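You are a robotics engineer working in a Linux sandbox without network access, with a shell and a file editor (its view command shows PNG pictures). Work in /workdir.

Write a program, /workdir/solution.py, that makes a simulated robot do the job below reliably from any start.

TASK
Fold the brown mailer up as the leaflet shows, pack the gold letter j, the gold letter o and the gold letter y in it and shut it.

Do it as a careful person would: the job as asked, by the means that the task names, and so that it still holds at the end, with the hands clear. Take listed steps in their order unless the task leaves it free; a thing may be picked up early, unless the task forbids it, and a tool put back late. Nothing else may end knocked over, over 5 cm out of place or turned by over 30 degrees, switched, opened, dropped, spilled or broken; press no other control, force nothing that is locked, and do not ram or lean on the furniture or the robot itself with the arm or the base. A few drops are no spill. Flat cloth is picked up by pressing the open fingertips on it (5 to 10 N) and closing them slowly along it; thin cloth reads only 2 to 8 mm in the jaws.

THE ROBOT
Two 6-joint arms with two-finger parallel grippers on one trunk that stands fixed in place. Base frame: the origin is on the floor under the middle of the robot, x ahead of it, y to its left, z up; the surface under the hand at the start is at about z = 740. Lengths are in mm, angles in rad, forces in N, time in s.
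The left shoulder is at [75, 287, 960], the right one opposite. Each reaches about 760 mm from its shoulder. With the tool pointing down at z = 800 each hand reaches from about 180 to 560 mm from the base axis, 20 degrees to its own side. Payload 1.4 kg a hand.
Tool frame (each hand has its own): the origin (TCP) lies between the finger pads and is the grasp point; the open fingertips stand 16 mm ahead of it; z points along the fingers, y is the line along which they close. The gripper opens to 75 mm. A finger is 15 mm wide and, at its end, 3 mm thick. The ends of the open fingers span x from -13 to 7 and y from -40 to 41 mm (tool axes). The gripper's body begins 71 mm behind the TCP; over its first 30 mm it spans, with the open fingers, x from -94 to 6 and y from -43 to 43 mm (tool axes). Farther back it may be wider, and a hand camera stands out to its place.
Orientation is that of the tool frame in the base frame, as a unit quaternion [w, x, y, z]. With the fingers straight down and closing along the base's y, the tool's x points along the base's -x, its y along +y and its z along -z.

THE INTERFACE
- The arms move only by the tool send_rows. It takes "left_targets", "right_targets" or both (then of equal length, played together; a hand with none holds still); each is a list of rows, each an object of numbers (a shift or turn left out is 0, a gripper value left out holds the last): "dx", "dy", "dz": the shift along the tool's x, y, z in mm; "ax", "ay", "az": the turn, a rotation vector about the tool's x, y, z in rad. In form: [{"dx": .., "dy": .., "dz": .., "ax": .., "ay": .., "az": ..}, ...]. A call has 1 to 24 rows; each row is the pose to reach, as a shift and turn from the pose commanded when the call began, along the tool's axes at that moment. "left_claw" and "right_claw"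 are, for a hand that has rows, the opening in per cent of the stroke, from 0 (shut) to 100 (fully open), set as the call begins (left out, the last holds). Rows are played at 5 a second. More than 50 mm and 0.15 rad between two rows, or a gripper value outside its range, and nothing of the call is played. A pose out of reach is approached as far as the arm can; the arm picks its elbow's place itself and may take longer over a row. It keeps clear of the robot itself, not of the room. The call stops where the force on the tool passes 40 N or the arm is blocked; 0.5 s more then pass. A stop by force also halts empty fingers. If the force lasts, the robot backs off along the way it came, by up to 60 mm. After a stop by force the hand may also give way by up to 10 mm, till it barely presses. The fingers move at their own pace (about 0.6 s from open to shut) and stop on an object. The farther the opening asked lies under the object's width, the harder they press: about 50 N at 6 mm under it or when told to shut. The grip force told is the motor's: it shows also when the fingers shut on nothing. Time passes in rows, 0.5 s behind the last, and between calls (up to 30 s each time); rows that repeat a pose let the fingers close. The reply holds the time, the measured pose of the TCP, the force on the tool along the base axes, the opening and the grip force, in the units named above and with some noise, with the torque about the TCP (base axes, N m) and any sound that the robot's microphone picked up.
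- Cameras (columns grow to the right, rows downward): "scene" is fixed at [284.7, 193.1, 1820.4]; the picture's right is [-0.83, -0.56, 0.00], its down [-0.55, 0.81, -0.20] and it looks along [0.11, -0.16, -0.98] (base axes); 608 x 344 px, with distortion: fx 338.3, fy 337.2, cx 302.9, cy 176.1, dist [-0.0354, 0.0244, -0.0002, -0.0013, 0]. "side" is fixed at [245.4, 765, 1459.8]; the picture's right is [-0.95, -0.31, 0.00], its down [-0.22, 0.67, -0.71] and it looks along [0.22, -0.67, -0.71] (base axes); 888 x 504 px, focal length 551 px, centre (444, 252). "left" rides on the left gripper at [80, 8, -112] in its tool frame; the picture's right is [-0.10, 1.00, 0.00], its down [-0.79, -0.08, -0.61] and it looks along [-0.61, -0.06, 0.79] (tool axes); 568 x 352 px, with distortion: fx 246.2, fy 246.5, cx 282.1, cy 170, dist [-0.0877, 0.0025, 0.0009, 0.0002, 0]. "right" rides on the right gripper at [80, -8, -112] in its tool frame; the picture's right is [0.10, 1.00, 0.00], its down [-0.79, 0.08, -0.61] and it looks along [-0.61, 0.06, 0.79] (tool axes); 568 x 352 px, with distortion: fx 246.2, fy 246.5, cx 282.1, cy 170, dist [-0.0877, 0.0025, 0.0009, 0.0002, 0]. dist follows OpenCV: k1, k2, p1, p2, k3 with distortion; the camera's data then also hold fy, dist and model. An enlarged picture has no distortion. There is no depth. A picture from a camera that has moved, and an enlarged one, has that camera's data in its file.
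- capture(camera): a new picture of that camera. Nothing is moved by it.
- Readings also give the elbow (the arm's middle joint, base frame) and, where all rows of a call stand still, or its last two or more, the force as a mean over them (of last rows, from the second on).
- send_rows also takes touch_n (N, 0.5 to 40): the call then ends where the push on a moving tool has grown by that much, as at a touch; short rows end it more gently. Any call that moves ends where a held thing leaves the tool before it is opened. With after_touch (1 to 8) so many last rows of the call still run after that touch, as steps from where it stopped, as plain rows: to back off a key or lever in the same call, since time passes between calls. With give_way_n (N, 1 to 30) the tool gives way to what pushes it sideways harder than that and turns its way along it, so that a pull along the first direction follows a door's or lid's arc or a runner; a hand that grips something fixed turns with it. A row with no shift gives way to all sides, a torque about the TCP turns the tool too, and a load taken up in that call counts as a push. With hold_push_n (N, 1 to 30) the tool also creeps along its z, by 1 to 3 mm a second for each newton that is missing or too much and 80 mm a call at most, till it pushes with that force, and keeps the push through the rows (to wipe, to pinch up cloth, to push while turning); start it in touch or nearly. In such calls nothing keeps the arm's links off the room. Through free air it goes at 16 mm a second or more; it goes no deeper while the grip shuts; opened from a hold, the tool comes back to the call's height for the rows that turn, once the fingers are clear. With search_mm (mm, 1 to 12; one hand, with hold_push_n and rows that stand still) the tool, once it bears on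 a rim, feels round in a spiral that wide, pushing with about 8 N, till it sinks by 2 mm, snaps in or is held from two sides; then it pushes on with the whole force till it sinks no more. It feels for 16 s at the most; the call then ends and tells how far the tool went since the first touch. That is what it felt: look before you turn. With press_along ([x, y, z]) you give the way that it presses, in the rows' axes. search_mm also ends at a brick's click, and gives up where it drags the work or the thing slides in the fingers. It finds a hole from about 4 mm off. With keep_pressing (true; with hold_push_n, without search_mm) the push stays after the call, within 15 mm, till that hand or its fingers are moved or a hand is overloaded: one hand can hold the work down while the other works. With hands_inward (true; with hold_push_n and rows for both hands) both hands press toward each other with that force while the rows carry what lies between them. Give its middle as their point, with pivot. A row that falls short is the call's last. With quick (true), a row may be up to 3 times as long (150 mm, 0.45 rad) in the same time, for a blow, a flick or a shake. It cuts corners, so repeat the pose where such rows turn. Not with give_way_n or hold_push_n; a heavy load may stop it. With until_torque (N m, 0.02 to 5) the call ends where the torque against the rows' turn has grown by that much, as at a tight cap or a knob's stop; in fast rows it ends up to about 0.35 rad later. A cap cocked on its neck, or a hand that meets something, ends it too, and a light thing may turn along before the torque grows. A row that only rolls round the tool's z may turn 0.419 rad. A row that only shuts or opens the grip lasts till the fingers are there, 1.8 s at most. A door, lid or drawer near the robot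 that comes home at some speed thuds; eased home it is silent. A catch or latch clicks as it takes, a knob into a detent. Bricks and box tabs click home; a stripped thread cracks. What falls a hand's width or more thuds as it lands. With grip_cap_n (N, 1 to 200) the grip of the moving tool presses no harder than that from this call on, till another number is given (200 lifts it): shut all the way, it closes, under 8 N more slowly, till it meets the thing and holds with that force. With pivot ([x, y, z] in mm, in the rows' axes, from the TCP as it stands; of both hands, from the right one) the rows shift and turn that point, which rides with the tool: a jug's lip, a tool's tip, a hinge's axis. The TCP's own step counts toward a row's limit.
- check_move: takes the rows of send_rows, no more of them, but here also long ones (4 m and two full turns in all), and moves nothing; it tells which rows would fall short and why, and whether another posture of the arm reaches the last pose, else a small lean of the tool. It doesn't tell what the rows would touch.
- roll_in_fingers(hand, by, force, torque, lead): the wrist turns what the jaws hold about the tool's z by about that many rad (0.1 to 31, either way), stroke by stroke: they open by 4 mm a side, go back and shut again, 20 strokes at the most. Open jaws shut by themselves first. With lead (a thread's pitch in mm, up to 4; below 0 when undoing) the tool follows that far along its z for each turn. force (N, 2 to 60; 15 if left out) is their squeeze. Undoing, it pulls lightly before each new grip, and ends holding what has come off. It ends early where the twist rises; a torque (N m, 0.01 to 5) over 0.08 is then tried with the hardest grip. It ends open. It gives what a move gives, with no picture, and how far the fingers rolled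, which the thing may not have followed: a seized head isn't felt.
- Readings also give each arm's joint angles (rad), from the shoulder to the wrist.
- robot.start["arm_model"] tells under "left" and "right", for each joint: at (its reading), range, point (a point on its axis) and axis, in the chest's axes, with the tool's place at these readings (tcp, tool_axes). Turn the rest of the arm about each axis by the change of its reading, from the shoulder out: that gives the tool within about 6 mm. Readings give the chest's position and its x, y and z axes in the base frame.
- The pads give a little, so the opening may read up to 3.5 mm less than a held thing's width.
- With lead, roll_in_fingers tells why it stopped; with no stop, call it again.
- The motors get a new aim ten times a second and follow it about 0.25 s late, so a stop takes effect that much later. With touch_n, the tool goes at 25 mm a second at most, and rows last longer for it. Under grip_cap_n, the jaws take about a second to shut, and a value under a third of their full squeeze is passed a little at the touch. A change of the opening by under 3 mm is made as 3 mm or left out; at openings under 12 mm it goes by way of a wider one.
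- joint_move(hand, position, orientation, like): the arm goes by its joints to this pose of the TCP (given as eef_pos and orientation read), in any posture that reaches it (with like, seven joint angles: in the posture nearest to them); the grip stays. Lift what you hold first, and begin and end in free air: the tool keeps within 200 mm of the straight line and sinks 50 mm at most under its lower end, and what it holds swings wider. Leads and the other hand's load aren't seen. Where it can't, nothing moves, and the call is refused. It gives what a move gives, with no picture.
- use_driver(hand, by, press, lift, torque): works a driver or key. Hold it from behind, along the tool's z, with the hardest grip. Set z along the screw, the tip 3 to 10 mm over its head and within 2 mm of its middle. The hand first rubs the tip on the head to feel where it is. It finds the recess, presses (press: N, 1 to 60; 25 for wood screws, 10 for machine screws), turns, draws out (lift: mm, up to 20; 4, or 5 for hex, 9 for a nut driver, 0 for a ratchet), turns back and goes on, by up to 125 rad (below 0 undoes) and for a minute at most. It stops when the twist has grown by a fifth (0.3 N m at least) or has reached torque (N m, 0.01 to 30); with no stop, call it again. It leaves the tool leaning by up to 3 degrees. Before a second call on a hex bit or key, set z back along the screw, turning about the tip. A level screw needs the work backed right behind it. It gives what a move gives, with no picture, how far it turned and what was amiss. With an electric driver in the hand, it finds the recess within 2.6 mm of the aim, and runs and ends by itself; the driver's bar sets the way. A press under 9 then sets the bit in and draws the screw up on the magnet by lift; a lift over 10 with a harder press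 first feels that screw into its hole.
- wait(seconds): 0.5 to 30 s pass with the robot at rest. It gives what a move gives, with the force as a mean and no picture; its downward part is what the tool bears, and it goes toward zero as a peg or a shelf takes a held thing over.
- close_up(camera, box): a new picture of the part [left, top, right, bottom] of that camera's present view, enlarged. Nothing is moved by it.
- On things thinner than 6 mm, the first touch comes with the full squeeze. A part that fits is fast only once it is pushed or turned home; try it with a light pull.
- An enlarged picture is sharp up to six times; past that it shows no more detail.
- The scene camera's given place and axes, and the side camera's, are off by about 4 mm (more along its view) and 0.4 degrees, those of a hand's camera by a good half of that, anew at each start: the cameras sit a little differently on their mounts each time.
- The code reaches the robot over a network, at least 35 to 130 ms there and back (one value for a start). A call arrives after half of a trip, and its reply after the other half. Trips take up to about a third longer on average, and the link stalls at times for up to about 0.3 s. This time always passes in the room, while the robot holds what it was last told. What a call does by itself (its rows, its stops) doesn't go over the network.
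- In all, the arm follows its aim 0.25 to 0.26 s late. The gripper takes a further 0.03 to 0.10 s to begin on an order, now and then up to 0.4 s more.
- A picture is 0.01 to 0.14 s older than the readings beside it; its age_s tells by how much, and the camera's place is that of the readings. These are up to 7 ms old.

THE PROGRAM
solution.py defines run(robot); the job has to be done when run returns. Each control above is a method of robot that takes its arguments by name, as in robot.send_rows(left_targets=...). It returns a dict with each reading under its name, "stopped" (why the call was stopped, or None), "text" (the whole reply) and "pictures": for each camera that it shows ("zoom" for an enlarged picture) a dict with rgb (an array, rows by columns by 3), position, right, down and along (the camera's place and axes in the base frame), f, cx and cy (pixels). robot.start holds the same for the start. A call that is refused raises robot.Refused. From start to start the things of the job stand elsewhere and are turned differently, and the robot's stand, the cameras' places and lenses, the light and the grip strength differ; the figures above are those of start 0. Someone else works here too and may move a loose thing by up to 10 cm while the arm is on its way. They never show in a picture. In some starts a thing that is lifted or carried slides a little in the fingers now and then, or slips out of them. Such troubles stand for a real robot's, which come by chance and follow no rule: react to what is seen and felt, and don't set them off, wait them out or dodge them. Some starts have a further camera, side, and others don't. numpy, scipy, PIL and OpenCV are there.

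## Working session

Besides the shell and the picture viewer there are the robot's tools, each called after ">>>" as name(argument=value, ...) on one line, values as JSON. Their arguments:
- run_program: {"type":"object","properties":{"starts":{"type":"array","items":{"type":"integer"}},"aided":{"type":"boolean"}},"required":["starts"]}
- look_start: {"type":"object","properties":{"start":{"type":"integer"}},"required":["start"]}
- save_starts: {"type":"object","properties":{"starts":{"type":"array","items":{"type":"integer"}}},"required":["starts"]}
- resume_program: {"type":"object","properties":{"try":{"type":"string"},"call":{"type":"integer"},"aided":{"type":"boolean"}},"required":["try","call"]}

Start 0 reads:
time_s: 0.0
left_eef_pos: [260.3, 84.9, 1007.3]
left_orientation: [0.003, 0.001, 1.0, 0.0]
left_wrist_force: [0.3, -0.3, -0.5]
left_ft_torque: [-0.03, -0.05, 0.0]
left_width: 74.9
left_grasp_force: 0.0
left_joint angles: [0.724, 0.206, 0.0, 1.487, 1.443, 1.574, 0.723]
left_elbow: [115.2, 251.1, 1218.1]
right_eef_pos: [288.8, -166.2, 1006.5]
right_orientation: [0.0, -0.002, 1.0, 0.003]
right_wrist_force: [0.6, 0.9, 0.1]
right_ft_torque: [0.02, 0.01, 0.03]
right_width: 74.9
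right_grasp_force: 0.1
right_joint angles: [0.452, 0.12, 0.0, 1.592, 1.426, 1.564, 0.449]
right_elbow: [107.1, -276.8, 1221.9]
chest position: [-0.0, -0.1, 960.2]
chest axes: [[1.0, 0.0004, 0.0], [-0.0004, 1.0, 0.0], [0.0, 0.0, 1.0]]
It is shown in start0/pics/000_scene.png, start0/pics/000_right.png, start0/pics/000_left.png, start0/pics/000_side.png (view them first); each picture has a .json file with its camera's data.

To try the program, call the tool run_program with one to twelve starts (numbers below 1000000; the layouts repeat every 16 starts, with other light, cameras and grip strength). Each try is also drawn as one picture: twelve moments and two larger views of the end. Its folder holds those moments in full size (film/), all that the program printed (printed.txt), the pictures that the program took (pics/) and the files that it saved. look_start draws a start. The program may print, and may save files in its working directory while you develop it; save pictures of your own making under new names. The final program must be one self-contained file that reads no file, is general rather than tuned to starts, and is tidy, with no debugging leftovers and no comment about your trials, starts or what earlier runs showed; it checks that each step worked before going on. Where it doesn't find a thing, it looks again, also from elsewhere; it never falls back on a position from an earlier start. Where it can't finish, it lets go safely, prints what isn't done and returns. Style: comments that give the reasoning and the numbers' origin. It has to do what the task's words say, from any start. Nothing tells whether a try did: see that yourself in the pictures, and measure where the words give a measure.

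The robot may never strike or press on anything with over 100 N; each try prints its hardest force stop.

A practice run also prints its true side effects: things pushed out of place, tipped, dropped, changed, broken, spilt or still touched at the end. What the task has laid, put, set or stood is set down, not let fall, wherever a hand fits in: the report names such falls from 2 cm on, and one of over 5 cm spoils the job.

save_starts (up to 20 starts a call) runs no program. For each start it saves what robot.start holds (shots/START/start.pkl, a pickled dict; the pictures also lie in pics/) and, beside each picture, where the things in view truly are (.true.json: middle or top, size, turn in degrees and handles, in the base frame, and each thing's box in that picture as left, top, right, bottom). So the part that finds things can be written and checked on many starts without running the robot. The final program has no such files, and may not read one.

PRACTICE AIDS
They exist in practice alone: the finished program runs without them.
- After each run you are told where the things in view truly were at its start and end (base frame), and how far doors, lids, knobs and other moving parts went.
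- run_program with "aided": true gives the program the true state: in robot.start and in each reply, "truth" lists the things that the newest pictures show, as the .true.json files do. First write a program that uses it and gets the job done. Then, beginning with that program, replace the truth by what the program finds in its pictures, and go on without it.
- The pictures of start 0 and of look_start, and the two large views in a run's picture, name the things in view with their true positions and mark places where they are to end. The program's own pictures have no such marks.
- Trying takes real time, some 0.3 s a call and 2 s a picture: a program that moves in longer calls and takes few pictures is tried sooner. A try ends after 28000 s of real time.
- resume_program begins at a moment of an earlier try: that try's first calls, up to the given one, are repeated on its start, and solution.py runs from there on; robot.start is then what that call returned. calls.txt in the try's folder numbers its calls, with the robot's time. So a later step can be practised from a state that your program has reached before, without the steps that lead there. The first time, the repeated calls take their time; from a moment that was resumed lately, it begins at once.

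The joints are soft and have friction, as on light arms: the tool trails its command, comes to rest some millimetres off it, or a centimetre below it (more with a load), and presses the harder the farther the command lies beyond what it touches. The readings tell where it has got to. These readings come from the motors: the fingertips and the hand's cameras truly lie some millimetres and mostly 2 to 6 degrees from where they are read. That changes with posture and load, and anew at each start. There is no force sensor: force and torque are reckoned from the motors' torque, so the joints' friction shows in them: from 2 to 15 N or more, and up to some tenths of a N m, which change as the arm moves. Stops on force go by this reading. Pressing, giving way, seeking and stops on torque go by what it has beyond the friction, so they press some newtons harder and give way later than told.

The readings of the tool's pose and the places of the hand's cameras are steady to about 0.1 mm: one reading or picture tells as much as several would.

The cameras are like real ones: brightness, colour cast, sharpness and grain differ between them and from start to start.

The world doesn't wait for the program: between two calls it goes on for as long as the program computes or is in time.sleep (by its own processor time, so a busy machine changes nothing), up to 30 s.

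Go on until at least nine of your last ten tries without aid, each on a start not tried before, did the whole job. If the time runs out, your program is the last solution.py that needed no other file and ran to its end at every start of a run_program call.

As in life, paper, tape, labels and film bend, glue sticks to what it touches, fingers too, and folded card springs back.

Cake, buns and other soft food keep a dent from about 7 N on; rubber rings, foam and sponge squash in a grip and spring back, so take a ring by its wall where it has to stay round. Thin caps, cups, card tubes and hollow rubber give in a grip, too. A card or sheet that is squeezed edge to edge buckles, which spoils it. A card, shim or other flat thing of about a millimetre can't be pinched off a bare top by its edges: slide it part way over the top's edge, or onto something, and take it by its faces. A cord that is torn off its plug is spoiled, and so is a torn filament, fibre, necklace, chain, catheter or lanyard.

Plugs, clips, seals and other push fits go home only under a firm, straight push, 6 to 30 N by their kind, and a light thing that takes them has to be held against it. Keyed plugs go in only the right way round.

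```bash
cd /workdir; ls -laR . | head -50; cat start0/pics/*.json; nproc; free -g; python3 -c "import cv2, scipy, numpy; print(cv2.__version__, scipy.__version__, numpy.__version__)"
```

```text
.:
total 16
drwxr-xr-x  4 agent agent 4096 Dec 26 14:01 .
drwxr-xr-x 22 root  root  4096 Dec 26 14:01 ..
drwxr-xr-x  2 agent agent 4096 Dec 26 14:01 pics
drwxr-xr-x  3 agent agent 4096 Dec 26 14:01 start0

./pics:
total 8
drwxr-xr-x 2 agent agent 4096 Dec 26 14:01 .
drwxr-xr-x 4 agent agent 4096 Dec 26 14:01 ..

./start0:
total 12
drwxr-xr-x 3 agent agent 4096 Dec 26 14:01 .
drwxr-xr-x 4 agent agent 4096 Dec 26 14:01 ..
drwxr-xr-x 2 agent agent 4096 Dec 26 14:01 pics

./start0/pics:
total 1604
drwxr-xr-x 2 agent agent   4096 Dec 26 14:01 .
drwxr-xr-x 3 agent agent   4096 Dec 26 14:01 ..
-rw-r--r-- 1 agent agent    275 Jan  1  1970 000_left.json
-rw-r--r-- 1 agent agent 290497 Jan  1  1970 000_left.png
-rw-r--r-- 1 agent agent    275 Jan  1  1970 000_right.json
-rw-r--r-- 1 agent agent 310503 Jan  1  1970 000_right.png
-rw-r--r-- 1 agent agent    276 Jan  1  1970 000_scene.json
-rw-r--r-- 1 agent agent 346447 Jan  1  1970 000_scene.png
-rw-r--r-- 1 agent agent    195 Jan  1  1970 000_side.json
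-rw-r--r-- 1 agent agent 666993 Jan  1  1970 000_side.png
{"position": [180.3, 92.7, 1117.8], "right": [0.0992, 0.9951, -0.0014], "down": [0.7831, -0.0773, 0.6171], "along": [0.6139, -0.0623, -0.7868], "f": 246.2, "cx": 282.1, "cy": 170.0, "fy": 246.5, "dist": [-0.0877, 0.0025, 0.0009, 0.0002, 0], "model": "radial", "age_s": 0.018}{"position": [209.8, -174.6, 1118.9], "right": [-0.1018, 0.9948, 0.0063], "down": [0.7861, 0.0765, 0.6133], "along": [0.6096, 0.0673, -0.7898], "f": 246.2, "cx": 282.1, "cy": 170.0, "fy": 246.5, "dist": [-0.0877, 0.0025, 0.0009, 0.0002, 0], "model": "radial", "age_s": 0.026}{"position": [284.7, 193.1, 1820.4], "right": [-0.8266, -0.5628, 0.0], "down": [-0.552, 0.8107, -0.1951], "along": [0.1098, -0.1613, -0.9808], "f": 338.3, "cx": 302.9, "cy": 176.1, "fy": 337.2, "dist": [-0.0354, 0.0244, -0.0002, -0.0013, 0], "model": "radial", "age_s": 0.104}{"position": [245.4, 765.0, 1459.8], "right": [-0.9499, -0.3126, 0.0], "down": [-0.2211, 0.6717, -0.707], "along": [0.221, -0.6716, -0.7072], "f": 551.3, "cx": 444.0, "cy": 252.0, "age_s": 0.111}2
               total        used        free      shared  buff/cache   available
Mem:               3           0           3           0           0           3
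Swap:              0           0           0
4.12.0 1.16.1 2.3.5
```

View /workdir/start0/pics/000_scene.png

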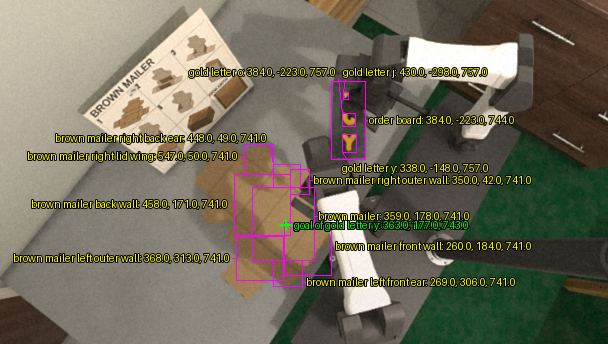

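View /workdir/start0/pics/000_side.png

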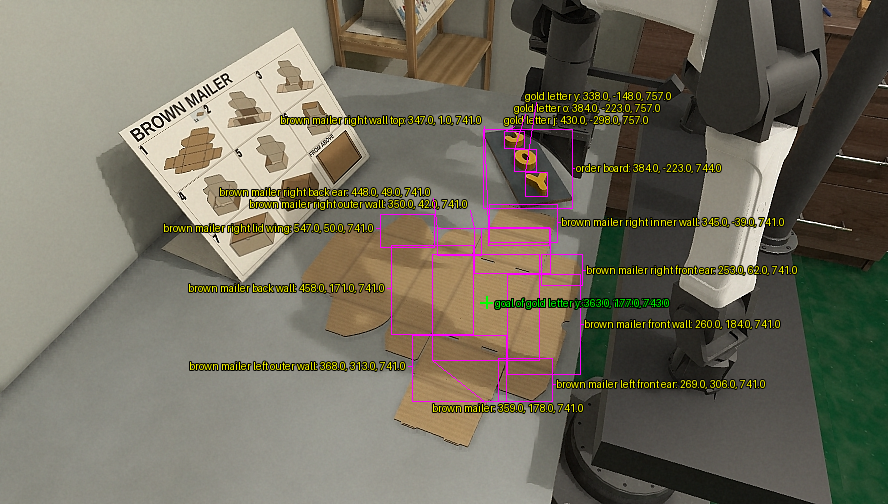

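View /workdir/start0/pics/000_left.png

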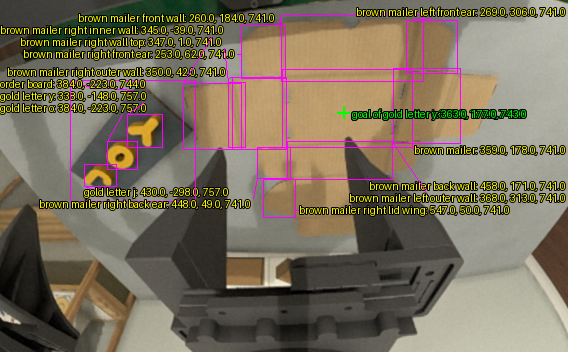

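View /workdir/start0/pics/000_right.png

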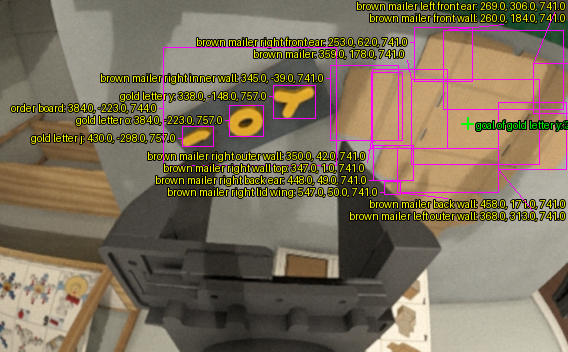

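>>> save_starts(starts=[0,1,2,3,4,5,6,7,8,9,10,11,12,13,14,15])

```text
shots/0: start.pkl, pics/000_scene.true.json, pics/000_right.true.json, pics/000_left.true.json, pics/000_side.true.json
shots/1: start.pkl, pics/000_scene.true.json, pics/000_right.true.json, pics/000_left.true.json, pics/000_side.true.json
shots/2: start.pkl, pics/000_scene.true.json, pics/000_right.true.json, pics/000_left.true.json, pics/000_side.true.json
shots/3: start.pkl, pics/000_scene.true.json, pics/000_right.true.json, pics/000_left.true.json, pics/000_side.true.json
shots/4: start.pkl, pics/000_scene.true.json, pics/000_right.true.json, pics/000_left.true.json, pics/000_side.true.json
shots/5: start.pkl, pics/000_scene.true.json, pics/000_right.true.json, pics/000_left.true.json, pics/000_side.true.json
shots/6: start.pkl, pics/000_scene.true.json, pics/000_right.true.json, pics/000_left.true.json, pics/000_side.true.json
shots/7: start.pkl, pics/000_scene.true.json, pics/000_right.true.json, pics/000_left.true.json, pics/000_side.true.json
shots/8: start.pkl, pics/000_scene.true.json, pics/000_right.true.json, pics/000_left.true.json, pics/000_side.true.json
shots/9: start.pkl, pics/000_scene.true.json, pics/000_right.true.json, pics/000_left.true.json, pics/000_side.true.json
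shots/10: start.pkl, pics/000_scene.true.json, pics/000_right.true.json, pics/000_left.true.json, pics/000_side.true.json
shots/11: start.pkl, pics/000_scene.true.json, pics/000_right.true.json, pics/000_left.true.json, pics/000_side.true.json
shots/12: start.pkl, pics/000_scene.true.json, pics/000_right.true.json, pics/000_left.true.json, pics/000_side.true.json
shots/13: start.pkl, pics/000_scene.true.json, pics/000_right.true.json, pics/000_left.true.json, pics/000_side.true.json
shots/14: start.pkl, pics/000_scene.true.json, pics/000_right.true.json, pics/000_left.true.json, pics/000_side.true.json
shots/15: start.pkl, pics/000_scene.true.json, pics/000_right.true.json, pics/000_left.true.json, pics/000_side.true.json
```

```bash
cd /workdir; ls shots/*/pics | head -60; python3 -c "
import pickle
s=pickle.load(open('shots/0/start.pkl','rb'))
for k,v in s.items():
    if k=='pictures':
        for c,p in v.items(): print(c,{a:(b.shape if a=='rgb' else b) for a,b in p.items()})
    else: print(k,':',v)
"; cat shots/0/pics/000_scene.true.json
```

```text
shots/0/pics:
000_left.json
000_left.png
000_left.true.json
000_right.json
000_right.png
000_right.true.json
000_scene.json
000_scene.png
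000_scene.true.json
000_side.json
000_side.png
000_side.true.json

shots/1/pics:
000_left.json
000_left.png
000_left.true.json
000_right.json
000_right.png
000_right.true.json
000_scene.json
000_scene.png
000_scene.true.json
000_side.json
000_side.png
000_side.true.json

shots/10/pics:
000_left.json
000_left.png
000_left.true.json
000_right.json
000_right.png
000_right.true.json
000_scene.json
000_scene.png
000_scene.true.json
000_side.json
000_side.png
000_side.true.json

shots/11/pics:
000_left.json
000_left.png
000_left.true.json
000_right.json
000_right.png
000_right.true.json
000_scene.json
000_scene.png
000_scene.true.json
000_side.json
000_side.png
000_side.true.json

shots/12/pics:
000_left.json
000_left.png
000_left.true.json
stopped : None
text : time_s: 0.0
left_eef_pos: [260.3, 84.9, 1007.3]
left_orientation: [0.003, 0.001, 1.0, 0.0]
left_wrist_force: [0.3, -0.3, -0.5]
left_ft_torque: [-0.03, -0.05, 0.0]
left_width: 74.9
left_grasp_force: 0.0
left_joint angles: [0.724, 0.206, 0.0, 1.487, 1.443, 1.574, 0.723]
left_elbow: [115.2, 251.1, 1218.1]
right_eef_pos: [288.8, -166.2, 1006.5]
right_orientation: [0.0, -0.002, 1.0, 0.003]
right_wrist_force: [0.6, 0.9, 0.1]
right_ft_torque: [0.02, 0.01, 0.03]
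right_width: 74.9
right_grasp_force: 0.1
right_joint angles: [0.452, 0.12, 0.0, 1.592, 1.426, 1.564, 0.449]
right_elbow: [107.1, -276.8, 1221.9]
chest position: [-0.0, -0.1, 960.2]
chest axes: [[1.0, 0.0004, 0.0], [-0.0004, 1.0, 0.0], [0.0, 0.0, 1.0]]
time_s : 0.0
left_eef_pos : [260.3, 84.9, 1007.3]
left_orientation : [0.003, 0.001, 1.0, 0.0]
left_wrist_force : [0.3, -0.3, -0.5]
left_ft_torque : [-0.03, -0.05, 0.0]
left_width : 74.9
left_grasp_force : 0.0
left_joint angles : [0.724, 0.206, 0.0, 1.487, 1.443, 1.574, 0.723]
left_elbow : [115.2, 251.1, 1218.1]
right_eef_pos : [288.8, -166.2, 1006.5]
right_orientation : [0.0, -0.002, 1.0, 0.003]
right_wrist_force : [0.6, 0.9, 0.1]
right_ft_torque : [0.02, 0.01, 0.03]
right_width : 74.9
right_grasp_force : 0.1
right_joint angles : [0.452, 0.12, 0.0, 1.592, 1.426, 1.564, 0.449]
right_elbow : [107.1, -276.8, 1221.9]
chest position : [-0.0, -0.1, 960.2]
chest axes : [[1.0, 0.0004, 0.0], [-0.0004, 1.0, 0.0], [0.0, 0.0, 1.0]]
scene {'position': array([ 284.7,  193.1, 1820.4]), 'right': array([-0.8266, -0.5628,  0.    ]), 'down': array([-0.552 ,  0.8107, -0.1951]), 'along': array([ 0.1098, -0.1613, -0.9808]), 'f': 338.3, 'cx': 302.9, 'cy': 176.1, 'fy': 337.2, 'dist': array([-0.0354,  0.0244, -0.0002, -0.0013,  0.    ]), 'model': 'radial', 'age_s': 0.104, 'rgb': (344, 608, 3)}
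right {'position': array([ 209.8, -174.6, 1118.9]), 'right': array([-0.1018,  0.9948,  0.0063]), 'down': array([0.7861, 0.0765, 0.6133]), 'along': array([ 0.6096,  0.0673, -0.7898]), 'f': 246.2, 'cx': 282.1, 'cy': 170.0, 'fy': 246.5, 'dist': array([-0.0877,  0.0025,  0.0009,  0.0002,  0.    ]), 'model': 'radial', 'age_s': 0.026, 'rgb': (352, 568, 3)}
left {'position': array([ 180.3,   92.7, 1117.8]), 'right': array([ 0.0992,  0.9951, -0.0014]), 'down': array([ 0.7831, -0.0773,  0.6171]), 'along': array([ 0.6139, -0.0623, -0.7868]), 'f': 246.2, 'cx': 282.1, 'cy': 170.0, 'fy': 246.5, 'dist': array([-0.0877,  0.0025,  0.0009,  0.0002,  0.    ]), 'model': 'radial', 'age_s': 0.018, 'rgb': (352, 568, 3)}
side {'position': array([ 245.4,  765. , 1459.8]), 'right': array([-0.9499, -0.3126,  0.    ]), 'down': array([-0.2211,  0.6717, -0.707 ]), 'along': array([ 0.221 , -0.6716, -0.7072]), 'f': 551.3, 'cx': 444.0, 'cy': 252.0, 'age_s': 0.111, 'rgb': (504, 888, 3)}
arm_model : {'left': {'at': [0.72484, 0.20665, 0.0, 1.48754, 1.44304, 1.57411, 0.72187], 'range': [[-2.58309, 3.01942], [-1.53589, 2.05949], [0.0, 0.0], [0.03491, 3.05433], [-1.53589, 1.53589], [0.03491, 3.10669], [-2.05949, 2.05949]], 'point': [[60.0, 300.0, -40.9], [75.0, 286.7, 0.0], [75.0, 286.7, 0.0], [115.5, 250.8, 258.4], [303.1, 84.7, 287.8], [332.9, 58.3, 213.9], [303.5, 84.5, 178.5]], 'axis': [[0.0, 0.0, -1.0], [0.663, 0.7486, 0.0], [0.0, 0.0, 0.0], [0.663, 0.7486, 0.0], [0.663, 0.7486, 0.0], [0.7486, -0.663, 0.0043], [-0.0054, 0.0004, 1.0]], 'slides': [False, False, False, False, False, False, False], 'tcp': [260.2, 84.6, 47.2], 'tool_axes': [[-1.0, 0.0029, -0.0054], [0.0029, 1.0, -0.0004], [0.0054, -0.0004, -1.0]]}, 'right': {'at': [0.45221, 0.12113, 0.0, 1.59139, 1.42576, 1.56416, 0.44925], 'range': [[-2.58309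, 3.01942], [-1.53589, 2.05949], [0.0, 0.0], [0.03491, 3.05433], [-1.53589, 1.53589], [0.03491, 3.10669], [-2.05949, 2.05949]], 'point': [[60.0, -300.0, -40.9], [78.0, -291.2, 0.0], [78.0, -291.2, 0.0], [106.7, -277.3, 262.1], [332.4, -167.6, 286.9], [368.2, -150.3, 213.0], [332.7, -167.3, 177.6]], 'axis': [[0.0, 0.0, 1.0], [-0.4369, 0.8995, 0.0], [0.0, 0.0, 0.0], [-0.4369, 0.8995, 0.0], [-0.4369, 0.8995, 0.0], [-0.8995, -0.4369, -0.0035], [0.0002, 0.0075, -1.0]], 'slides': [False, False, False, False, False, False, False], 'tcp': [288.7, -166.4, 46.6], 'tool_axes': [[-1.0, -0.003, -0.0002], [-0.003, 1.0, 0.0075], [0.0002, 0.0075, -1.0]]}}
{"time_s": 0.0, "things": [{"name": "brown mailer", "centre": [359.0, 178.0, 741.0], "size": [196.0, 123.0, 3.0], "yaw": -94.0, "tilt": 0, "foot_top_z": [740.0, 743.0], "box": [252, 187, 314, 260]}, {"name": "gold letter j", "centre": [430.0, -298.0, 757.0], "size": [44.0, 57.0, 16.0], "yaw": -148.0, "tilt": 0, "foot_top_z": [749.0, 765.0], "box": [343, 92, 348, 99]}, {"name": "brown mailer inside", "top": [363.0, 177.0, 743.0], "size": [152.0, 96.0], "yaw": -94.0}, {"name": "gold letter o", "centre": [384.0, -223.0, 757.0], "size": [45.0, 57.0, 16.0], "yaw": -148.0, "tilt": 0, "foot_top_z": [749.0, 765.0], "box": [342, 113, 355, 126]}, {"name": "gold letter y", "centre": [338.0, -148.0, 757.0], "size": [45.0, 57.0, 16.0], "yaw": -148.0, "tilt": 0, "foot_top_z": [749.0, 765.0], "box": [342, 134, 356, 152]}, {"name": "brown mailer right front ear", "centre": [253.0, 62.0, 741.0], "handles": [[256.0, 40.0, 741.0]], "moves": "turns", "axis": [-1.0, 0.06, 0.0], "pivot": [253.0, 89.0, 741.0], "now": -0.0, "shut_open": [90.0, 0.0]}, {"name": "brown mailer front wall", "centre": [260.0, 184.0, 741.0], "moves": "turns", "axis": [0.06, 1.0, 0.0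], "pivot": [297.0, 182.0, 741.0], "now": 0.0, "shut_open": [90.0, 0.0], "box": [284, 222, 331, 275]}, {"name": "brown mailer right outer wall", "centre": [350.0, 42.0, 741.0], "moves": "turns", "axis": [-1.0, 0.06, 0.0], "pivot": [352.0, 80.0, 741.0], "now": 0.0, "shut_open": [90.0, 0.0], "box": [290, 169, 309, 194]}, {"name": "order board", "centre": [384.0, -223.0, 744.0], "size": [110.0, 270.0, 9.0], "yaw": -148.0, "tilt": 0, "foot_top_z": [740.0, 749.0], "box": [331, 81, 365, 159]}, {"name": "brown mailer right wall top", "centre": [347.0, 1.0, 741.0], "moves": "turns", "axis": [-1.0, 0.06, 0.0], "pivot": [348.0, 5.0, 741.0], "now": 0.0, "shut_open": [90.0, 0.0]}, {"name": "brown mailer right inner wall", "centre": [345.0, -39.0, 741.0], "handles": [[343.0, -68.0, 741.0]], "moves": "turns", "axis": [-1.0, 0.06, 0.0], "pivot": [347.0, -2.0, 741.0], "now": 0.0, "shut_open": [90.0, 0.0]}, {"name": "brown mailer right back ear", "centre": [448.0, 49.0, 741.0], "handles": [[443.0, 27.0, 741.0]], "moves": "turns", "axis": [-1.0, 0.06, 0.0], "pivot": [452.0, 77.0, 741.0], "now": 0.0, "shut_open": [90.0, 0.0], "box": [273, 164, 300, 187]}, {"name": "brown mailer back wall", "centre": [458.0, 171.0, 741.0], "moves": "turns", "axis": [-0.06, -1.0, 0.0], "pivot": [420.0, 174.0, 741.0], "now": -0.0, "shut_open": [90.0, 0.0], "box": [234, 174, 290, 235]}, {"name": "brown mailer left front ear", "centre": [269.0, 306.0, 741.0], "handles": [[275.0, 328.0, 741.0]], "moves": "turns", "axis": [1.0, -0.06, 0.0], "pivot": [265.0, 279.0, 741.0], "now": -0.0, "shut_open": [90.0, 0.0], "box": [273, 260, 302, 286]}, {"name": "brown mailer left outer wall", "centre": [368.0, 313.0, 741.0], "moves": "turns", "axis": [1.0, -0.06, 0.0], "pivot": [365.0, 276.0, 741.0], "now": 0.0, "shut_open":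 [90.0, 0.0], "box": [236, 236, 283, 280]}, {"name": "brown mailer right lid wing", "centre": [547.0, 50.0, 741.0], "handles": [[557.0, 20.0, 741.0]], "moves": "turns", "axis": [-1.0, 0.06, 0.0], "pivot": [548.0, 78.0, 741.0], "now": 0.0, "shut_open": [90.0, 0.0], "box": [244, 144, 273, 174]}]}
```

View /workdir/shots/0/pics/000_side.png

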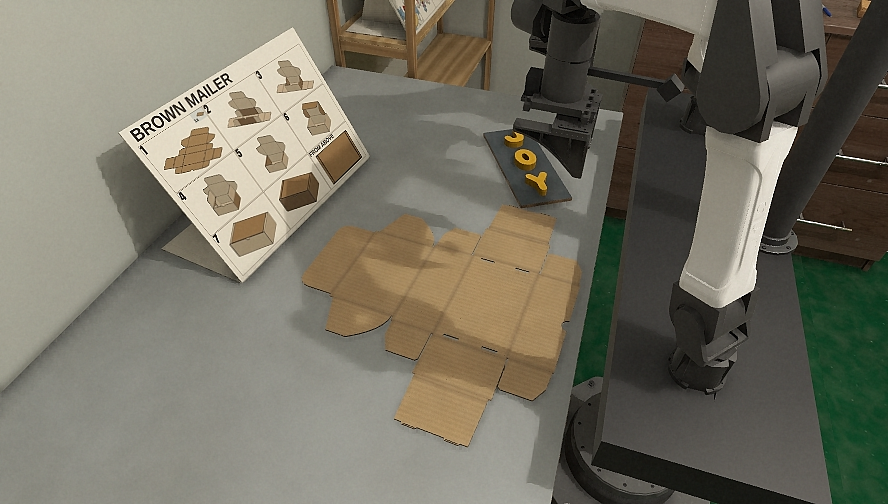

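```bash
cd /workdir; cat > show_truth.py <<'E'
import json,sys,glob,pickle
import numpy as np
for s in range(16):
    T={}
    for f in sorted(glob.glob(f'shots/{s}/pics/*.true.json')):
        for t in json.load(open(f))['things']:
            T.setdefault(t['name'],t)
    st=pickle.load(open(f'shots/{s}/start.pkl','rb'))
    print('---',s, list(st['pictures']), st['chest position'], st['pictures']['scene']['position'], st['pictures']['scene']['rgb'].shape, st['pictures']['left']['rgb'].shape, st['left_eef_pos'], st['right_eef_pos'])
    for n,t in T.items():
        if 'moves' in t and s>0: continue
        print('  ',n,{k:v for k,v in t.items() if k not in('name','box')})
E
python3 show_truth.py
python3 -c "
from PIL import Image
for cam in ['scene','side']:
    ims=[Image.open(f'shots/{s}/pics/000_{cam}.png').convert('RGB').resize((500,283)) for s in range(16)]
    W=Image.new('RGB',(2000,283*4))
    for i,m in enumerate(ims): W.paste(m,((i%4)*500,(i//4)*283))
    W.save(f'pics/all_{cam}.png')
"
```

```text
--- 0 ['scene', 'right', 'left', 'side'] [-0.0, -0.1, 960.2] [ 284.7  193.1 1820.4] (344, 608, 3) (352, 568, 3) [260.3, 84.9, 1007.3] [288.8, -166.2, 1006.5]
   brown mailer {'centre': [359.0, 178.0, 741.0], 'size': [196.0, 123.0, 3.0], 'yaw': -94.0, 'tilt': 0, 'foot_top_z': [740.0, 743.0]}
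   gold letter j {'centre': [430.0, -298.0, 757.0], 'size': [44.0, 57.0, 16.0], 'yaw': -148.0, 'tilt': 0, 'foot_top_z': [749.0, 765.0]}
   brown mailer inside {'top': [363.0, 177.0, 743.0], 'size': [152.0, 96.0], 'yaw': -94.0}
   gold letter o {'centre': [384.0, -223.0, 757.0], 'size': [45.0, 57.0, 16.0], 'yaw': -148.0, 'tilt': 0, 'foot_top_z': [749.0, 765.0]}
   gold letter y {'centre': [338.0, -148.0, 757.0], 'size': [45.0, 57.0, 16.0], 'yaw': -148.0, 'tilt': 0, 'foot_top_z': [749.0, 765.0]}
   brown mailer right front ear {'centre': [253.0, 62.0, 741.0], 'handles': [[256.0, 40.0, 741.0]], 'moves': 'turns', 'axis': [-1.0, 0.06, 0.0], 'pivot': [253.0, 89.0, 741.0], 'now': -0.0, 'shut_open': [90.0, 0.0]}
   brown mailer front wall {'centre': [260.0, 184.0, 741.0], 'moves': 'turns', 'axis': [0.06, 1.0, 0.0], 'pivot': [297.0, 182.0, 741.0], 'now': 0.0, 'shut_open': [90.0, 0.0]}
   brown mailer right outer wall {'centre': [350.0, 42.0, 741.0], 'moves': 'turns', 'axis': [-1.0, 0.06, 0.0], 'pivot': [352.0, 80.0, 741.0], 'now': 0.0, 'shut_open': [90.0, 0.0]}
   order board {'centre': [384.0, -223.0, 744.0], 'size': [110.0, 270.0, 9.0], 'yaw': -148.0, 'tilt': 0, 'foot_top_z': [740.0, 749.0]}
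   brown mailer right wall top {'centre': [347.0, 1.0, 741.0], 'moves': 'turns', 'axis': [-1.0, 0.06, 0.0], 'pivot': [348.0, 5.0, 741.0], 'now': 0.0, 'shut_open': [90.0, 0.0]}
   brown mailer right inner wall {'centre': [345.0, -39.0, 741.0], 'handles': [[343.0, -68.0, 741.0]], 'moves': 'turns', 'axis': [-1.0, 0.06, 0.0], 'pivot': [347.0, -2.0, 741.0], 'now': 0.0, 'shut_open': [90.0, 0.0]}
   brown mailer right back ear {'centre': [448.0, 49.0, 741.0], 'handles': [[443.0, 27.0, 741.0]], 'moves': 'turns', 'axis': [-1.0, 0.06, 0.0], 'pivot': [452.0, 77.0, 741.0], 'now': 0.0, 'shut_open': [90.0, 0.0]}
   brown mailer back wall {'centre': [458.0, 171.0, 741.0], 'moves': 'turns', 'axis': [-0.06, -1.0, 0.0], 'pivot': [420.0, 174.0, 741.0], 'now': -0.0, 'shut_open': [90.0, 0.0]}
   brown mailer left front ear {'centre': [269.0, 306.0, 741.0], 'handles': [[275.0, 328.0, 741.0]], 'moves': 'turns', 'axis': [1.0, -0.06, 0.0], 'pivot': [265.0, 279.0, 741.0], 'now': -0.0, 'shut_open': [90.0, 0.0]}
   brown mailer left outer wall {'centre': [368.0, 313.0, 741.0], 'moves': 'turns', 'axis': [1.0, -0.06, 0.0], 'pivot': [365.0, 276.0, 741.0], 'now': 0.0, 'shut_open': [90.0, 0.0]}
   brown mailer right lid wing {'centre': [547.0, 50.0, 741.0], 'handles': [[557.0, 20.0, 741.0]], 'moves': 'turns', 'axis': [-1.0, 0.06, 0.0], 'pivot': [548.0, 78.0, 741.0], 'now': 0.0, 'shut_open': [90.0, 0.0]}
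--- 1 ['scene', 'right', 'left', 'side'] [0.3, 0.1, 960.1] [ 277.8  298.9 1869.8] (344, 608, 3) (352, 568, 3) [323.9, 226.8, 1007.0] [291.8, -415.7, 1004.5]
   brown mailer {'centre': [452.0, 265.0, 741.0], 'size': [196.0, 123.0, 3.0], 'yaw': -81.0, 'tilt': 0, 'foot_top_z': [740.0, 743.0]}
   gold letter j {'centre': [440.0, -59.0, 757.0], 'size': [44.0, 57.0, 16.0], 'yaw': 97.0, 'tilt': 0, 'foot_top_z': [749.0, 765.0]}
   brown mailer inside {'top': [456.0, 266.0, 743.0], 'size': [152.0, 96.0], 'yaw': -81.0}
   gold letter o {'centre': [528.0, -49.0, 757.0], 'size': [45.0, 57.0, 16.0], 'yaw': 97.0, 'tilt': 0, 'foot_top_z': [749.0, 765.0]}
   gold letter y {'centre': [615.0, -38.0, 757.0], 'size': [45.0, 57.0, 16.0], 'yaw': 97.0, 'tilt': 0, 'foot_top_z': [749.0, 765.0]}
--- 2 ['scene', 'right', 'left', 'side'] [0.1, -0.1, 960.0] [ 550.7  353.1 2114.5] (344, 608, 3) (352, 568, 3) [325.8, 73.1, 953.6] [318.9, -231.4, 992.4]
   brown mailer {'centre': [335.0, 117.0, 741.0], 'size': [196.0, 123.0, 3.0], 'yaw': -68.0, 'tilt': 0, 'foot_top_z': [740.0, 743.0]}
   gold letter j {'centre': [534.0, -303.0, 757.0], 'size': [44.0, 57.0, 16.0], 'yaw': -117.0, 'tilt': 0, 'foot_top_z': [749.0, 765.0]}
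   brown mailer inside {'top': [339.0, 119.0, 743.0], 'size': [152.0, 96.0], 'yaw': -68.0}
   gold letter o {'centre': [456.0, -263.0, 757.0], 'size': [45.0, 57.0, 16.0], 'yaw': -117.0, 'tilt': 0, 'foot_top_z': [749.0, 765.0]}
   gold letter y {'centre': [377.0, -223.0, 757.0], 'size': [45.0, 57.0, 16.0], 'yaw': -117.0, 'tilt': 0, 'foot_top_z': [749.0, 765.0]}
   order board {'centre': [456.0, -263.0, 744.0], 'size': [110.0, 270.0, 9.0], 'yaw': -117.0, 'tilt': 0, 'foot_top_z': [740.0, 749.0]}
--- 3 ['scene', 'right', 'left', 'side'] [0.2, -0.1, 960.1] [ 269.4  363.4 1812.5] (344, 608, 3) (352, 568, 3) [286.1, 174.2, 1017.5] [322.7, -87.9, 951.2]
   brown mailer {'centre': [337.0, 221.0, 741.0], 'size': [196.0, 123.0, 3.0], 'yaw': -90.0, 'tilt': 0, 'foot_top_z': [740.0, 743.0]}
   gold letter j {'centre': [444.0, -96.0, 757.0], 'size': [44.0, 57.0, 16.0], 'yaw': -35.0, 'tilt': 0, 'foot_top_z': [749.0, 765.0]}
   brown mailer inside {'top': [341.0, 221.0, 743.0], 'size': [152.0, 96.0], 'yaw': -90.0}
   gold letter o {'centre': [393.0, -168.0, 757.0], 'size': [45.0, 57.0, 16.0], 'yaw': -35.0, 'tilt': 0, 'foot_top_z': [749.0, 765.0]}
   gold letter y {'centre': [343.0, -240.0, 757.0], 'size': [45.0, 57.0, 16.0], 'yaw': -35.0, 'tilt': 0, 'foot_top_z': [749.0, 765.0]}
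   order board {'centre': [393.0, -168.0, 744.0], 'size': [110.0, 270.0, 9.0], 'yaw': -35.0, 'tilt': 0, 'foot_top_z': [740.0, 749.0]}
--- 4 ['scene', 'right', 'left', 'side'] [0.1, -0.0, 960.0] [ 550.4  -57.2 2223.5] (344, 608, 3) (352, 568, 3) [339.2, 197.1, 951.9] [279.8, -437.9, 992.3]
   brown mailer {'centre': [380.0, 224.0, 741.0], 'size': [196.0, 123.0, 3.0], 'yaw': -105.0, 'tilt': 0, 'foot_top_z': [740.0, 743.0]}
   gold letter j {'centre': [487.0, -126.0, 757.0], 'size': [44.0, 57.0, 16.0], 'yaw': 100.0, 'tilt': 0, 'foot_top_z': [749.0, 765.0]}
   brown mailer inside {'top': [384.0, 223.0, 743.0], 'size': [152.0, 96.0], 'yaw': -105.0}
   gold letter o {'centre': [574.0, -111.0, 757.0], 'size': [45.0, 57.0, 16.0], 'yaw': 100.0, 'tilt': 0, 'foot_top_z': [749.0, 765.0]}
   gold letter y {'centre': [660.0, -96.0, 757.0], 'size': [45.0, 57.0, 16.0], 'yaw': 100.0, 'tilt': 0, 'foot_top_z': [749.0, 765.0]}
--- 5 ['scene', 'right', 'left', 'side'] [-0.1, -0.1, 960.0] [ 266.   401.9 1837.7] (344, 608, 3) (352, 568, 3) [293.8, 154.9, 1006.7] [303.4, -130.0, 1006.4]
   brown mailer {'centre': [372.0, 174.0, 741.0], 'size': [196.0, 123.0, 3.0], 'yaw': -87.0, 'tilt': 0, 'foot_top_z': [740.0, 743.0]}
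   gold letter j {'centre': [246.0, -182.0, 757.0], 'size': [44.0, 57.0, 16.0], 'yaw': 91.0, 'tilt': 0, 'foot_top_z': [749.0, 765.0]}
   brown mailer inside {'top': [376.0, 174.0, 743.0], 'size': [152.0, 96.0], 'yaw': -87.0}
   gold letter o {'centre': [334.0, -181.0, 757.0], 'size': [45.0, 57.0, 16.0], 'yaw': 91.0, 'tilt': 0, 'foot_top_z': [749.0, 765.0]}
   gold letter y {'centre': [422.0, -180.0, 757.0], 'size': [45.0, 57.0, 16.0], 'yaw': 91.0, 'tilt': 0, 'foot_top_z': [749.0, 765.0]}
   order board {'centre': [334.0, -181.0, 744.0], 'size': [110.0, 270.0, 9.0], 'yaw': 91.0, 'tilt': 0, 'foot_top_z': [740.0, 749.0]}
--- 6 ['scene', 'right', 'left', 'side'] [0.0, 0.1, 960.0] [ 259.8  224.4 1788.6] (344, 608, 3) (352, 568, 3) [271.1, 45.5, 1007.4] [327.4, -220.0, 1006.6]
   brown mailer {'centre': [304.0, 119.0, 741.0], 'size': [196.0, 123.0, 3.0], 'yaw': -103.0, 'tilt': 0, 'foot_top_z': [740.0, 743.0]}
   gold letter j {'centre': [273.0, -222.0, 757.0], 'size': [44.0, 57.0, 16.0], 'yaw': 56.0, 'tilt': 0, 'foot_top_z': [749.0, 765.0]}
   brown mailer inside {'top': [308.0, 118.0, 743.0], 'size': [152.0, 96.0], 'yaw': -103.0}
   gold letter o {'centre': [346.0, -272.0, 757.0], 'size': [45.0, 57.0, 16.0], 'yaw': 56.0, 'tilt': 0, 'foot_top_z': [749.0, 765.0]}
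   gold letter y {'centre': [419.0, -321.0, 757.0], 'size': [45.0, 57.0, 16.0], 'yaw': 56.0, 'tilt': 0, 'foot_top_z': [749.0, 765.0]}
   order board {'centre': [346.0, -272.0, 744.0], 'size': [110.0, 270.0, 9.0], 'yaw': 56.0, 'tilt': 0, 'foot_top_z': [740.0, 749.0]}
--- 7 ['scene', 'right', 'left', 'side'] [-0.1, -0.0, 959.9] [ 262.7  308.3 1816.3] (344, 608, 3) (352, 568, 3) [312.5, 115.5, 952.3] [310.7, -541.5, 952.1]
   brown mailer {'centre': [329.0, 171.0, 741.0], 'size': [196.0, 123.0, 3.0], 'yaw': -90.0, 'tilt': 0, 'foot_top_z': [740.0, 743.0]}
   gold letter j {'centre': [317.0, -154.0, 757.0], 'size': [44.0, 57.0, 16.0], 'yaw': 41.0, 'tilt': 0, 'foot_top_z': [749.0, 765.0]}
   brown mailer inside {'top': [333.0, 171.0, 743.0], 'size': [152.0, 96.0], 'yaw': -90.0}
   gold letter o {'centre': [374.0, -220.0, 757.0], 'size': [45.0, 57.0, 16.0], 'yaw': 41.0, 'tilt': 0, 'foot_top_z': [749.0, 765.0]}
   gold letter y {'centre': [433.0, -286.0, 757.0], 'size': [45.0, 57.0, 16.0], 'yaw': 41.0, 'tilt': 0, 'foot_top_z': [749.0, 765.0]}
--- 8 ['scene', 'right', 'left', 'side'] [-0.2, 0.3, 960.0] [ 318.6 -227.3 1818.4] (344, 608, 3) (352, 568, 3) [299.8, 255.3, 970.6] [290.7, -418.8, 998.1]
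   brown mailer {'centre': [385.0, 253.0, 741.0], 'size': [196.0, 123.0, 3.0], 'yaw': -107.0, 'tilt': 0, 'foot_top_z': [740.0, 743.0]}
   gold letter j {'centre': [399.0, -75.0, 757.0], 'size': [44.0, 57.0, 16.0], 'yaw': 93.0, 'tilt': 0, 'foot_top_z': [749.0, 765.0]}
   brown mailer inside {'top': [389.0, 252.0, 743.0], 'size': [152.0, 96.0], 'yaw': -107.0}
   gold letter o {'centre': [487.0, -71.0, 757.0], 'size': [45.0, 57.0, 16.0], 'yaw': 93.0, 'tilt': 0, 'foot_top_z': [749.0, 765.0]}
   gold letter y {'centre': [574.0, -67.0, 757.0], 'size': [45.0, 57.0, 16.0], 'yaw': 93.0, 'tilt': 0, 'foot_top_z': [749.0, 765.0]}
--- 9 ['scene', 'right', 'left', 'side'] [0.1, 0.0, 959.9] [ 652.9  107.6 2097.1] (344, 608, 3) (352, 568, 3) [273.1, 14.7, 953.4] [309.8, -330.2, 952.1]
   brown mailer {'centre': [282.0, 52.0, 741.0], 'size': [196.0, 123.0, 3.0], 'yaw': -106.0, 'tilt': 0, 'foot_top_z': [740.0, 743.0]}
   gold letter j {'centre': [532.0, -318.0, 757.0], 'size': [44.0, 57.0, 16.0], 'yaw': -100.0, 'tilt': 0, 'foot_top_z': [749.0, 765.0]}
   brown mailer inside {'top': [285.0, 51.0, 743.0], 'size': [152.0, 96.0], 'yaw': -106.0}
   gold letter o {'centre': [445.0, -302.0, 757.0], 'size': [45.0, 57.0, 16.0], 'yaw': -100.0, 'tilt': 0, 'foot_top_z': [749.0, 765.0]}
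   gold letter y {'centre': [359.0, -287.0, 757.0], 'size': [45.0, 57.0, 16.0], 'yaw': -100.0, 'tilt': 0, 'foot_top_z': [749.0, 765.0]}
   order board {'centre': [445.0, -302.0, 744.0], 'size': [110.0, 270.0, 9.0], 'yaw': -100.0, 'tilt': 0, 'foot_top_z': [740.0, 749.0]}
--- 10 ['scene', 'right', 'left', 'side'] [-0.0, -0.0, 960.0] [ 747.5  -16.4 1832.8] (344, 608, 3) (352, 568, 3) [272.3, 26.0, 953.3] [261.8, -585.0, 952.9]
   brown mailer {'centre': [358.0, 60.0, 741.0], 'size': [196.0, 123.0, 3.0], 'yaw': -82.0, 'tilt': 0, 'foot_top_z': [740.0, 743.0]}
   gold letter j {'centre': [638.0, -323.0, 757.0], 'size': [44.0, 57.0, 16.0], 'yaw': -109.0, 'tilt': 0, 'foot_top_z': [749.0, 765.0]}
   brown mailer inside {'top': [362.0, 60.0, 743.0], 'size': [152.0, 96.0], 'yaw': -82.0}
   gold letter o {'centre': [554.0, -295.0, 757.0], 'size': [45.0, 57.0, 16.0], 'yaw': -109.0, 'tilt': 0, 'foot_top_z': [749.0, 765.0]}
   gold letter y {'centre': [471.0, -267.0, 757.0], 'size': [45.0, 57.0, 16.0], 'yaw': -109.0, 'tilt': 0, 'foot_top_z': [749.0, 765.0]}
--- 11 ['scene', 'right', 'left', 'side'] [-0.1, 0.1, 960.3] [ 206.  -307.2 1822.6] (344, 608, 3) (352, 568, 3) [307.7, 126.5, 1010.0] [249.5, -479.7, 1009.9]
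   brown mailer {'centre': [342.0, 130.0, 741.0], 'size': [196.0, 123.0, 3.0], 'yaw': -72.0, 'tilt': 0, 'foot_top_z': [740.0, 743.0]}
   gold letter j {'centre': [621.0, -192.0, 757.0], 'size': [44.0, 57.0, 16.0], 'yaw': -88.0, 'tilt': 0, 'foot_top_z': [749.0, 765.0]}
   brown mailer inside {'top': [345.0, 132.0, 743.0], 'size': [152.0, 96.0], 'yaw': -72.0}
   gold letter o {'centre': [533.0, -194.0, 757.0], 'size': [45.0, 57.0, 16.0], 'yaw': -88.0, 'tilt': 0, 'foot_top_z': [749.0, 765.0]}
   gold letter y {'centre': [445.0, -197.0, 757.0], 'size': [45.0, 57.0, 16.0], 'yaw': -88.0, 'tilt': 0, 'foot_top_z': [749.0, 765.0]}
--- 12 ['scene', 'right', 'left', 'side'] [0.0, -0.1, 960.3] [ 608.3  176.9 1871.7] (344, 608, 3) (352, 568, 3) [298.6, 148.4, 1016.2] [265.3, -456.6, 1016.3]
   brown mailer {'centre': [412.0, 170.0, 741.0], 'size': [196.0, 123.0, 3.0], 'yaw': -68.0, 'tilt': 0, 'foot_top_z': [740.0, 743.0]}
   gold letter j {'centre': [549.0, -147.0, 757.0], 'size': [44.0, 57.0, 16.0], 'yaw': -92.0, 'tilt': 0, 'foot_top_z': [749.0, 765.0]}
   brown mailer inside {'top': [416.0, 171.0, 743.0], 'size': [152.0, 96.0], 'yaw': -68.0}
   gold letter o {'centre': [462.0, -144.0, 757.0], 'size': [45.0, 57.0, 16.0], 'yaw': -92.0, 'tilt': 0, 'foot_top_z': [749.0, 765.0]}
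   gold letter y {'centre': [374.0, -140.0, 757.0], 'size': [45.0, 57.0, 16.0], 'yaw': -92.0, 'tilt': 0, 'foot_top_z': [749.0, 765.0]}
--- 13 ['scene', 'right', 'left', 'side'] [0.0, 0.0, 960.0] [ 336.3  334.5 1800.2] (344, 608, 3) (352, 568, 3) [317.2, 101.9, 952.4] [261.2, -467.6, 1022.9]
   brown mailer {'centre': [375.0, 173.0, 741.0], 'size': [196.0, 123.0, 3.0], 'yaw': -105.0, 'tilt': 0, 'foot_top_z': [740.0, 743.0]}
   gold letter j {'centre': [461.0, -166.0, 757.0], 'size': [44.0, 57.0, 16.0], 'yaw': 72.0, 'tilt': 0, 'foot_top_z': [749.0, 765.0]}
   brown mailer inside {'top': [379.0, 172.0, 743.0], 'size': [152.0, 96.0], 'yaw': -105.0}
   gold letter o {'centre': [544.0, -194.0, 757.0], 'size': [45.0, 57.0, 16.0], 'yaw': 72.0, 'tilt': 0, 'foot_top_z': [749.0, 765.0]}
   gold letter y {'centre': [628.0, -221.0, 757.0], 'size': [45.0, 57.0, 16.0], 'yaw': 72.0, 'tilt': 0, 'foot_top_z': [749.0, 765.0]}
--- 14 ['scene', 'right', 'left', 'side'] [0.1, -0.1, 960.0] [ 226.4  369.5 1827.7] (344, 608, 3) (352, 568, 3) [303.8, 254.3, 952.0] [292.9, -414.6, 949.4]
   brown mailer {'centre': [394.0, 278.0, 741.0], 'size': [196.0, 123.0, 3.0], 'yaw': -77.0, 'tilt': 0, 'foot_top_z': [740.0, 743.0]}
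   gold letter j {'centre': [557.0, -138.0, 757.0], 'size': [44.0, 57.0, 16.0], 'yaw': 165.0, 'tilt': 0, 'foot_top_z': [749.0, 765.0]}
   brown mailer inside {'top': [398.0, 278.0, 743.0], 'size': [152.0, 96.0], 'yaw': -77.0}
   gold letter o {'centre': [580.0, -53.0, 757.0], 'size': [45.0, 57.0, 16.0], 'yaw': 165.0, 'tilt': 0, 'foot_top_z': [749.0, 765.0]}
   gold letter y {'centre': [602.0, 32.0, 757.0], 'size': [45.0, 57.0, 16.0], 'yaw': 165.0, 'tilt': 0, 'foot_top_z': [749.0, 765.0]}
--- 15 ['scene', 'right', 'left', 'side'] [-0.1, -0.1, 960.0] [ 656.6 -106.2 1809.8] (344, 608, 3) (352, 568, 3) [258.8, 84.0, 1006.7] [292.6, -160.9, 1006.6]
   brown mailer {'centre': [364.0, 119.0, 741.0], 'size': [196.0, 123.0, 3.0], 'yaw': -82.0, 'tilt': 0, 'foot_top_z': [740.0, 743.0]}
   gold letter j {'centre': [487.0, -324.0, 757.0], 'size': [44.0, 57.0, 16.0], 'yaw': -130.0, 'tilt': 0, 'foot_top_z': [749.0, 765.0]}
   brown mailer inside {'top': [368.0, 120.0, 743.0], 'size': [152.0, 96.0], 'yaw': -82.0}
   gold letter o {'centre': [420.0, -267.0, 757.0], 'size': [45.0, 57.0, 16.0], 'yaw': -130.0, 'tilt': 0, 'foot_top_z': [749.0, 765.0]}
   gold letter y {'centre': [352.0, -211.0, 757.0], 'size': [45.0, 57.0, 16.0], 'yaw': -130.0, 'tilt': 0, 'foot_top_z': [749.0, 765.0]}
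   order board {'centre': [420.0, -267.0, 744.0], 'size': [110.0, 270.0, 9.0], 'yaw': -130.0, 'tilt': 0, 'foot_top_z': [740.0, 749.0]}
```

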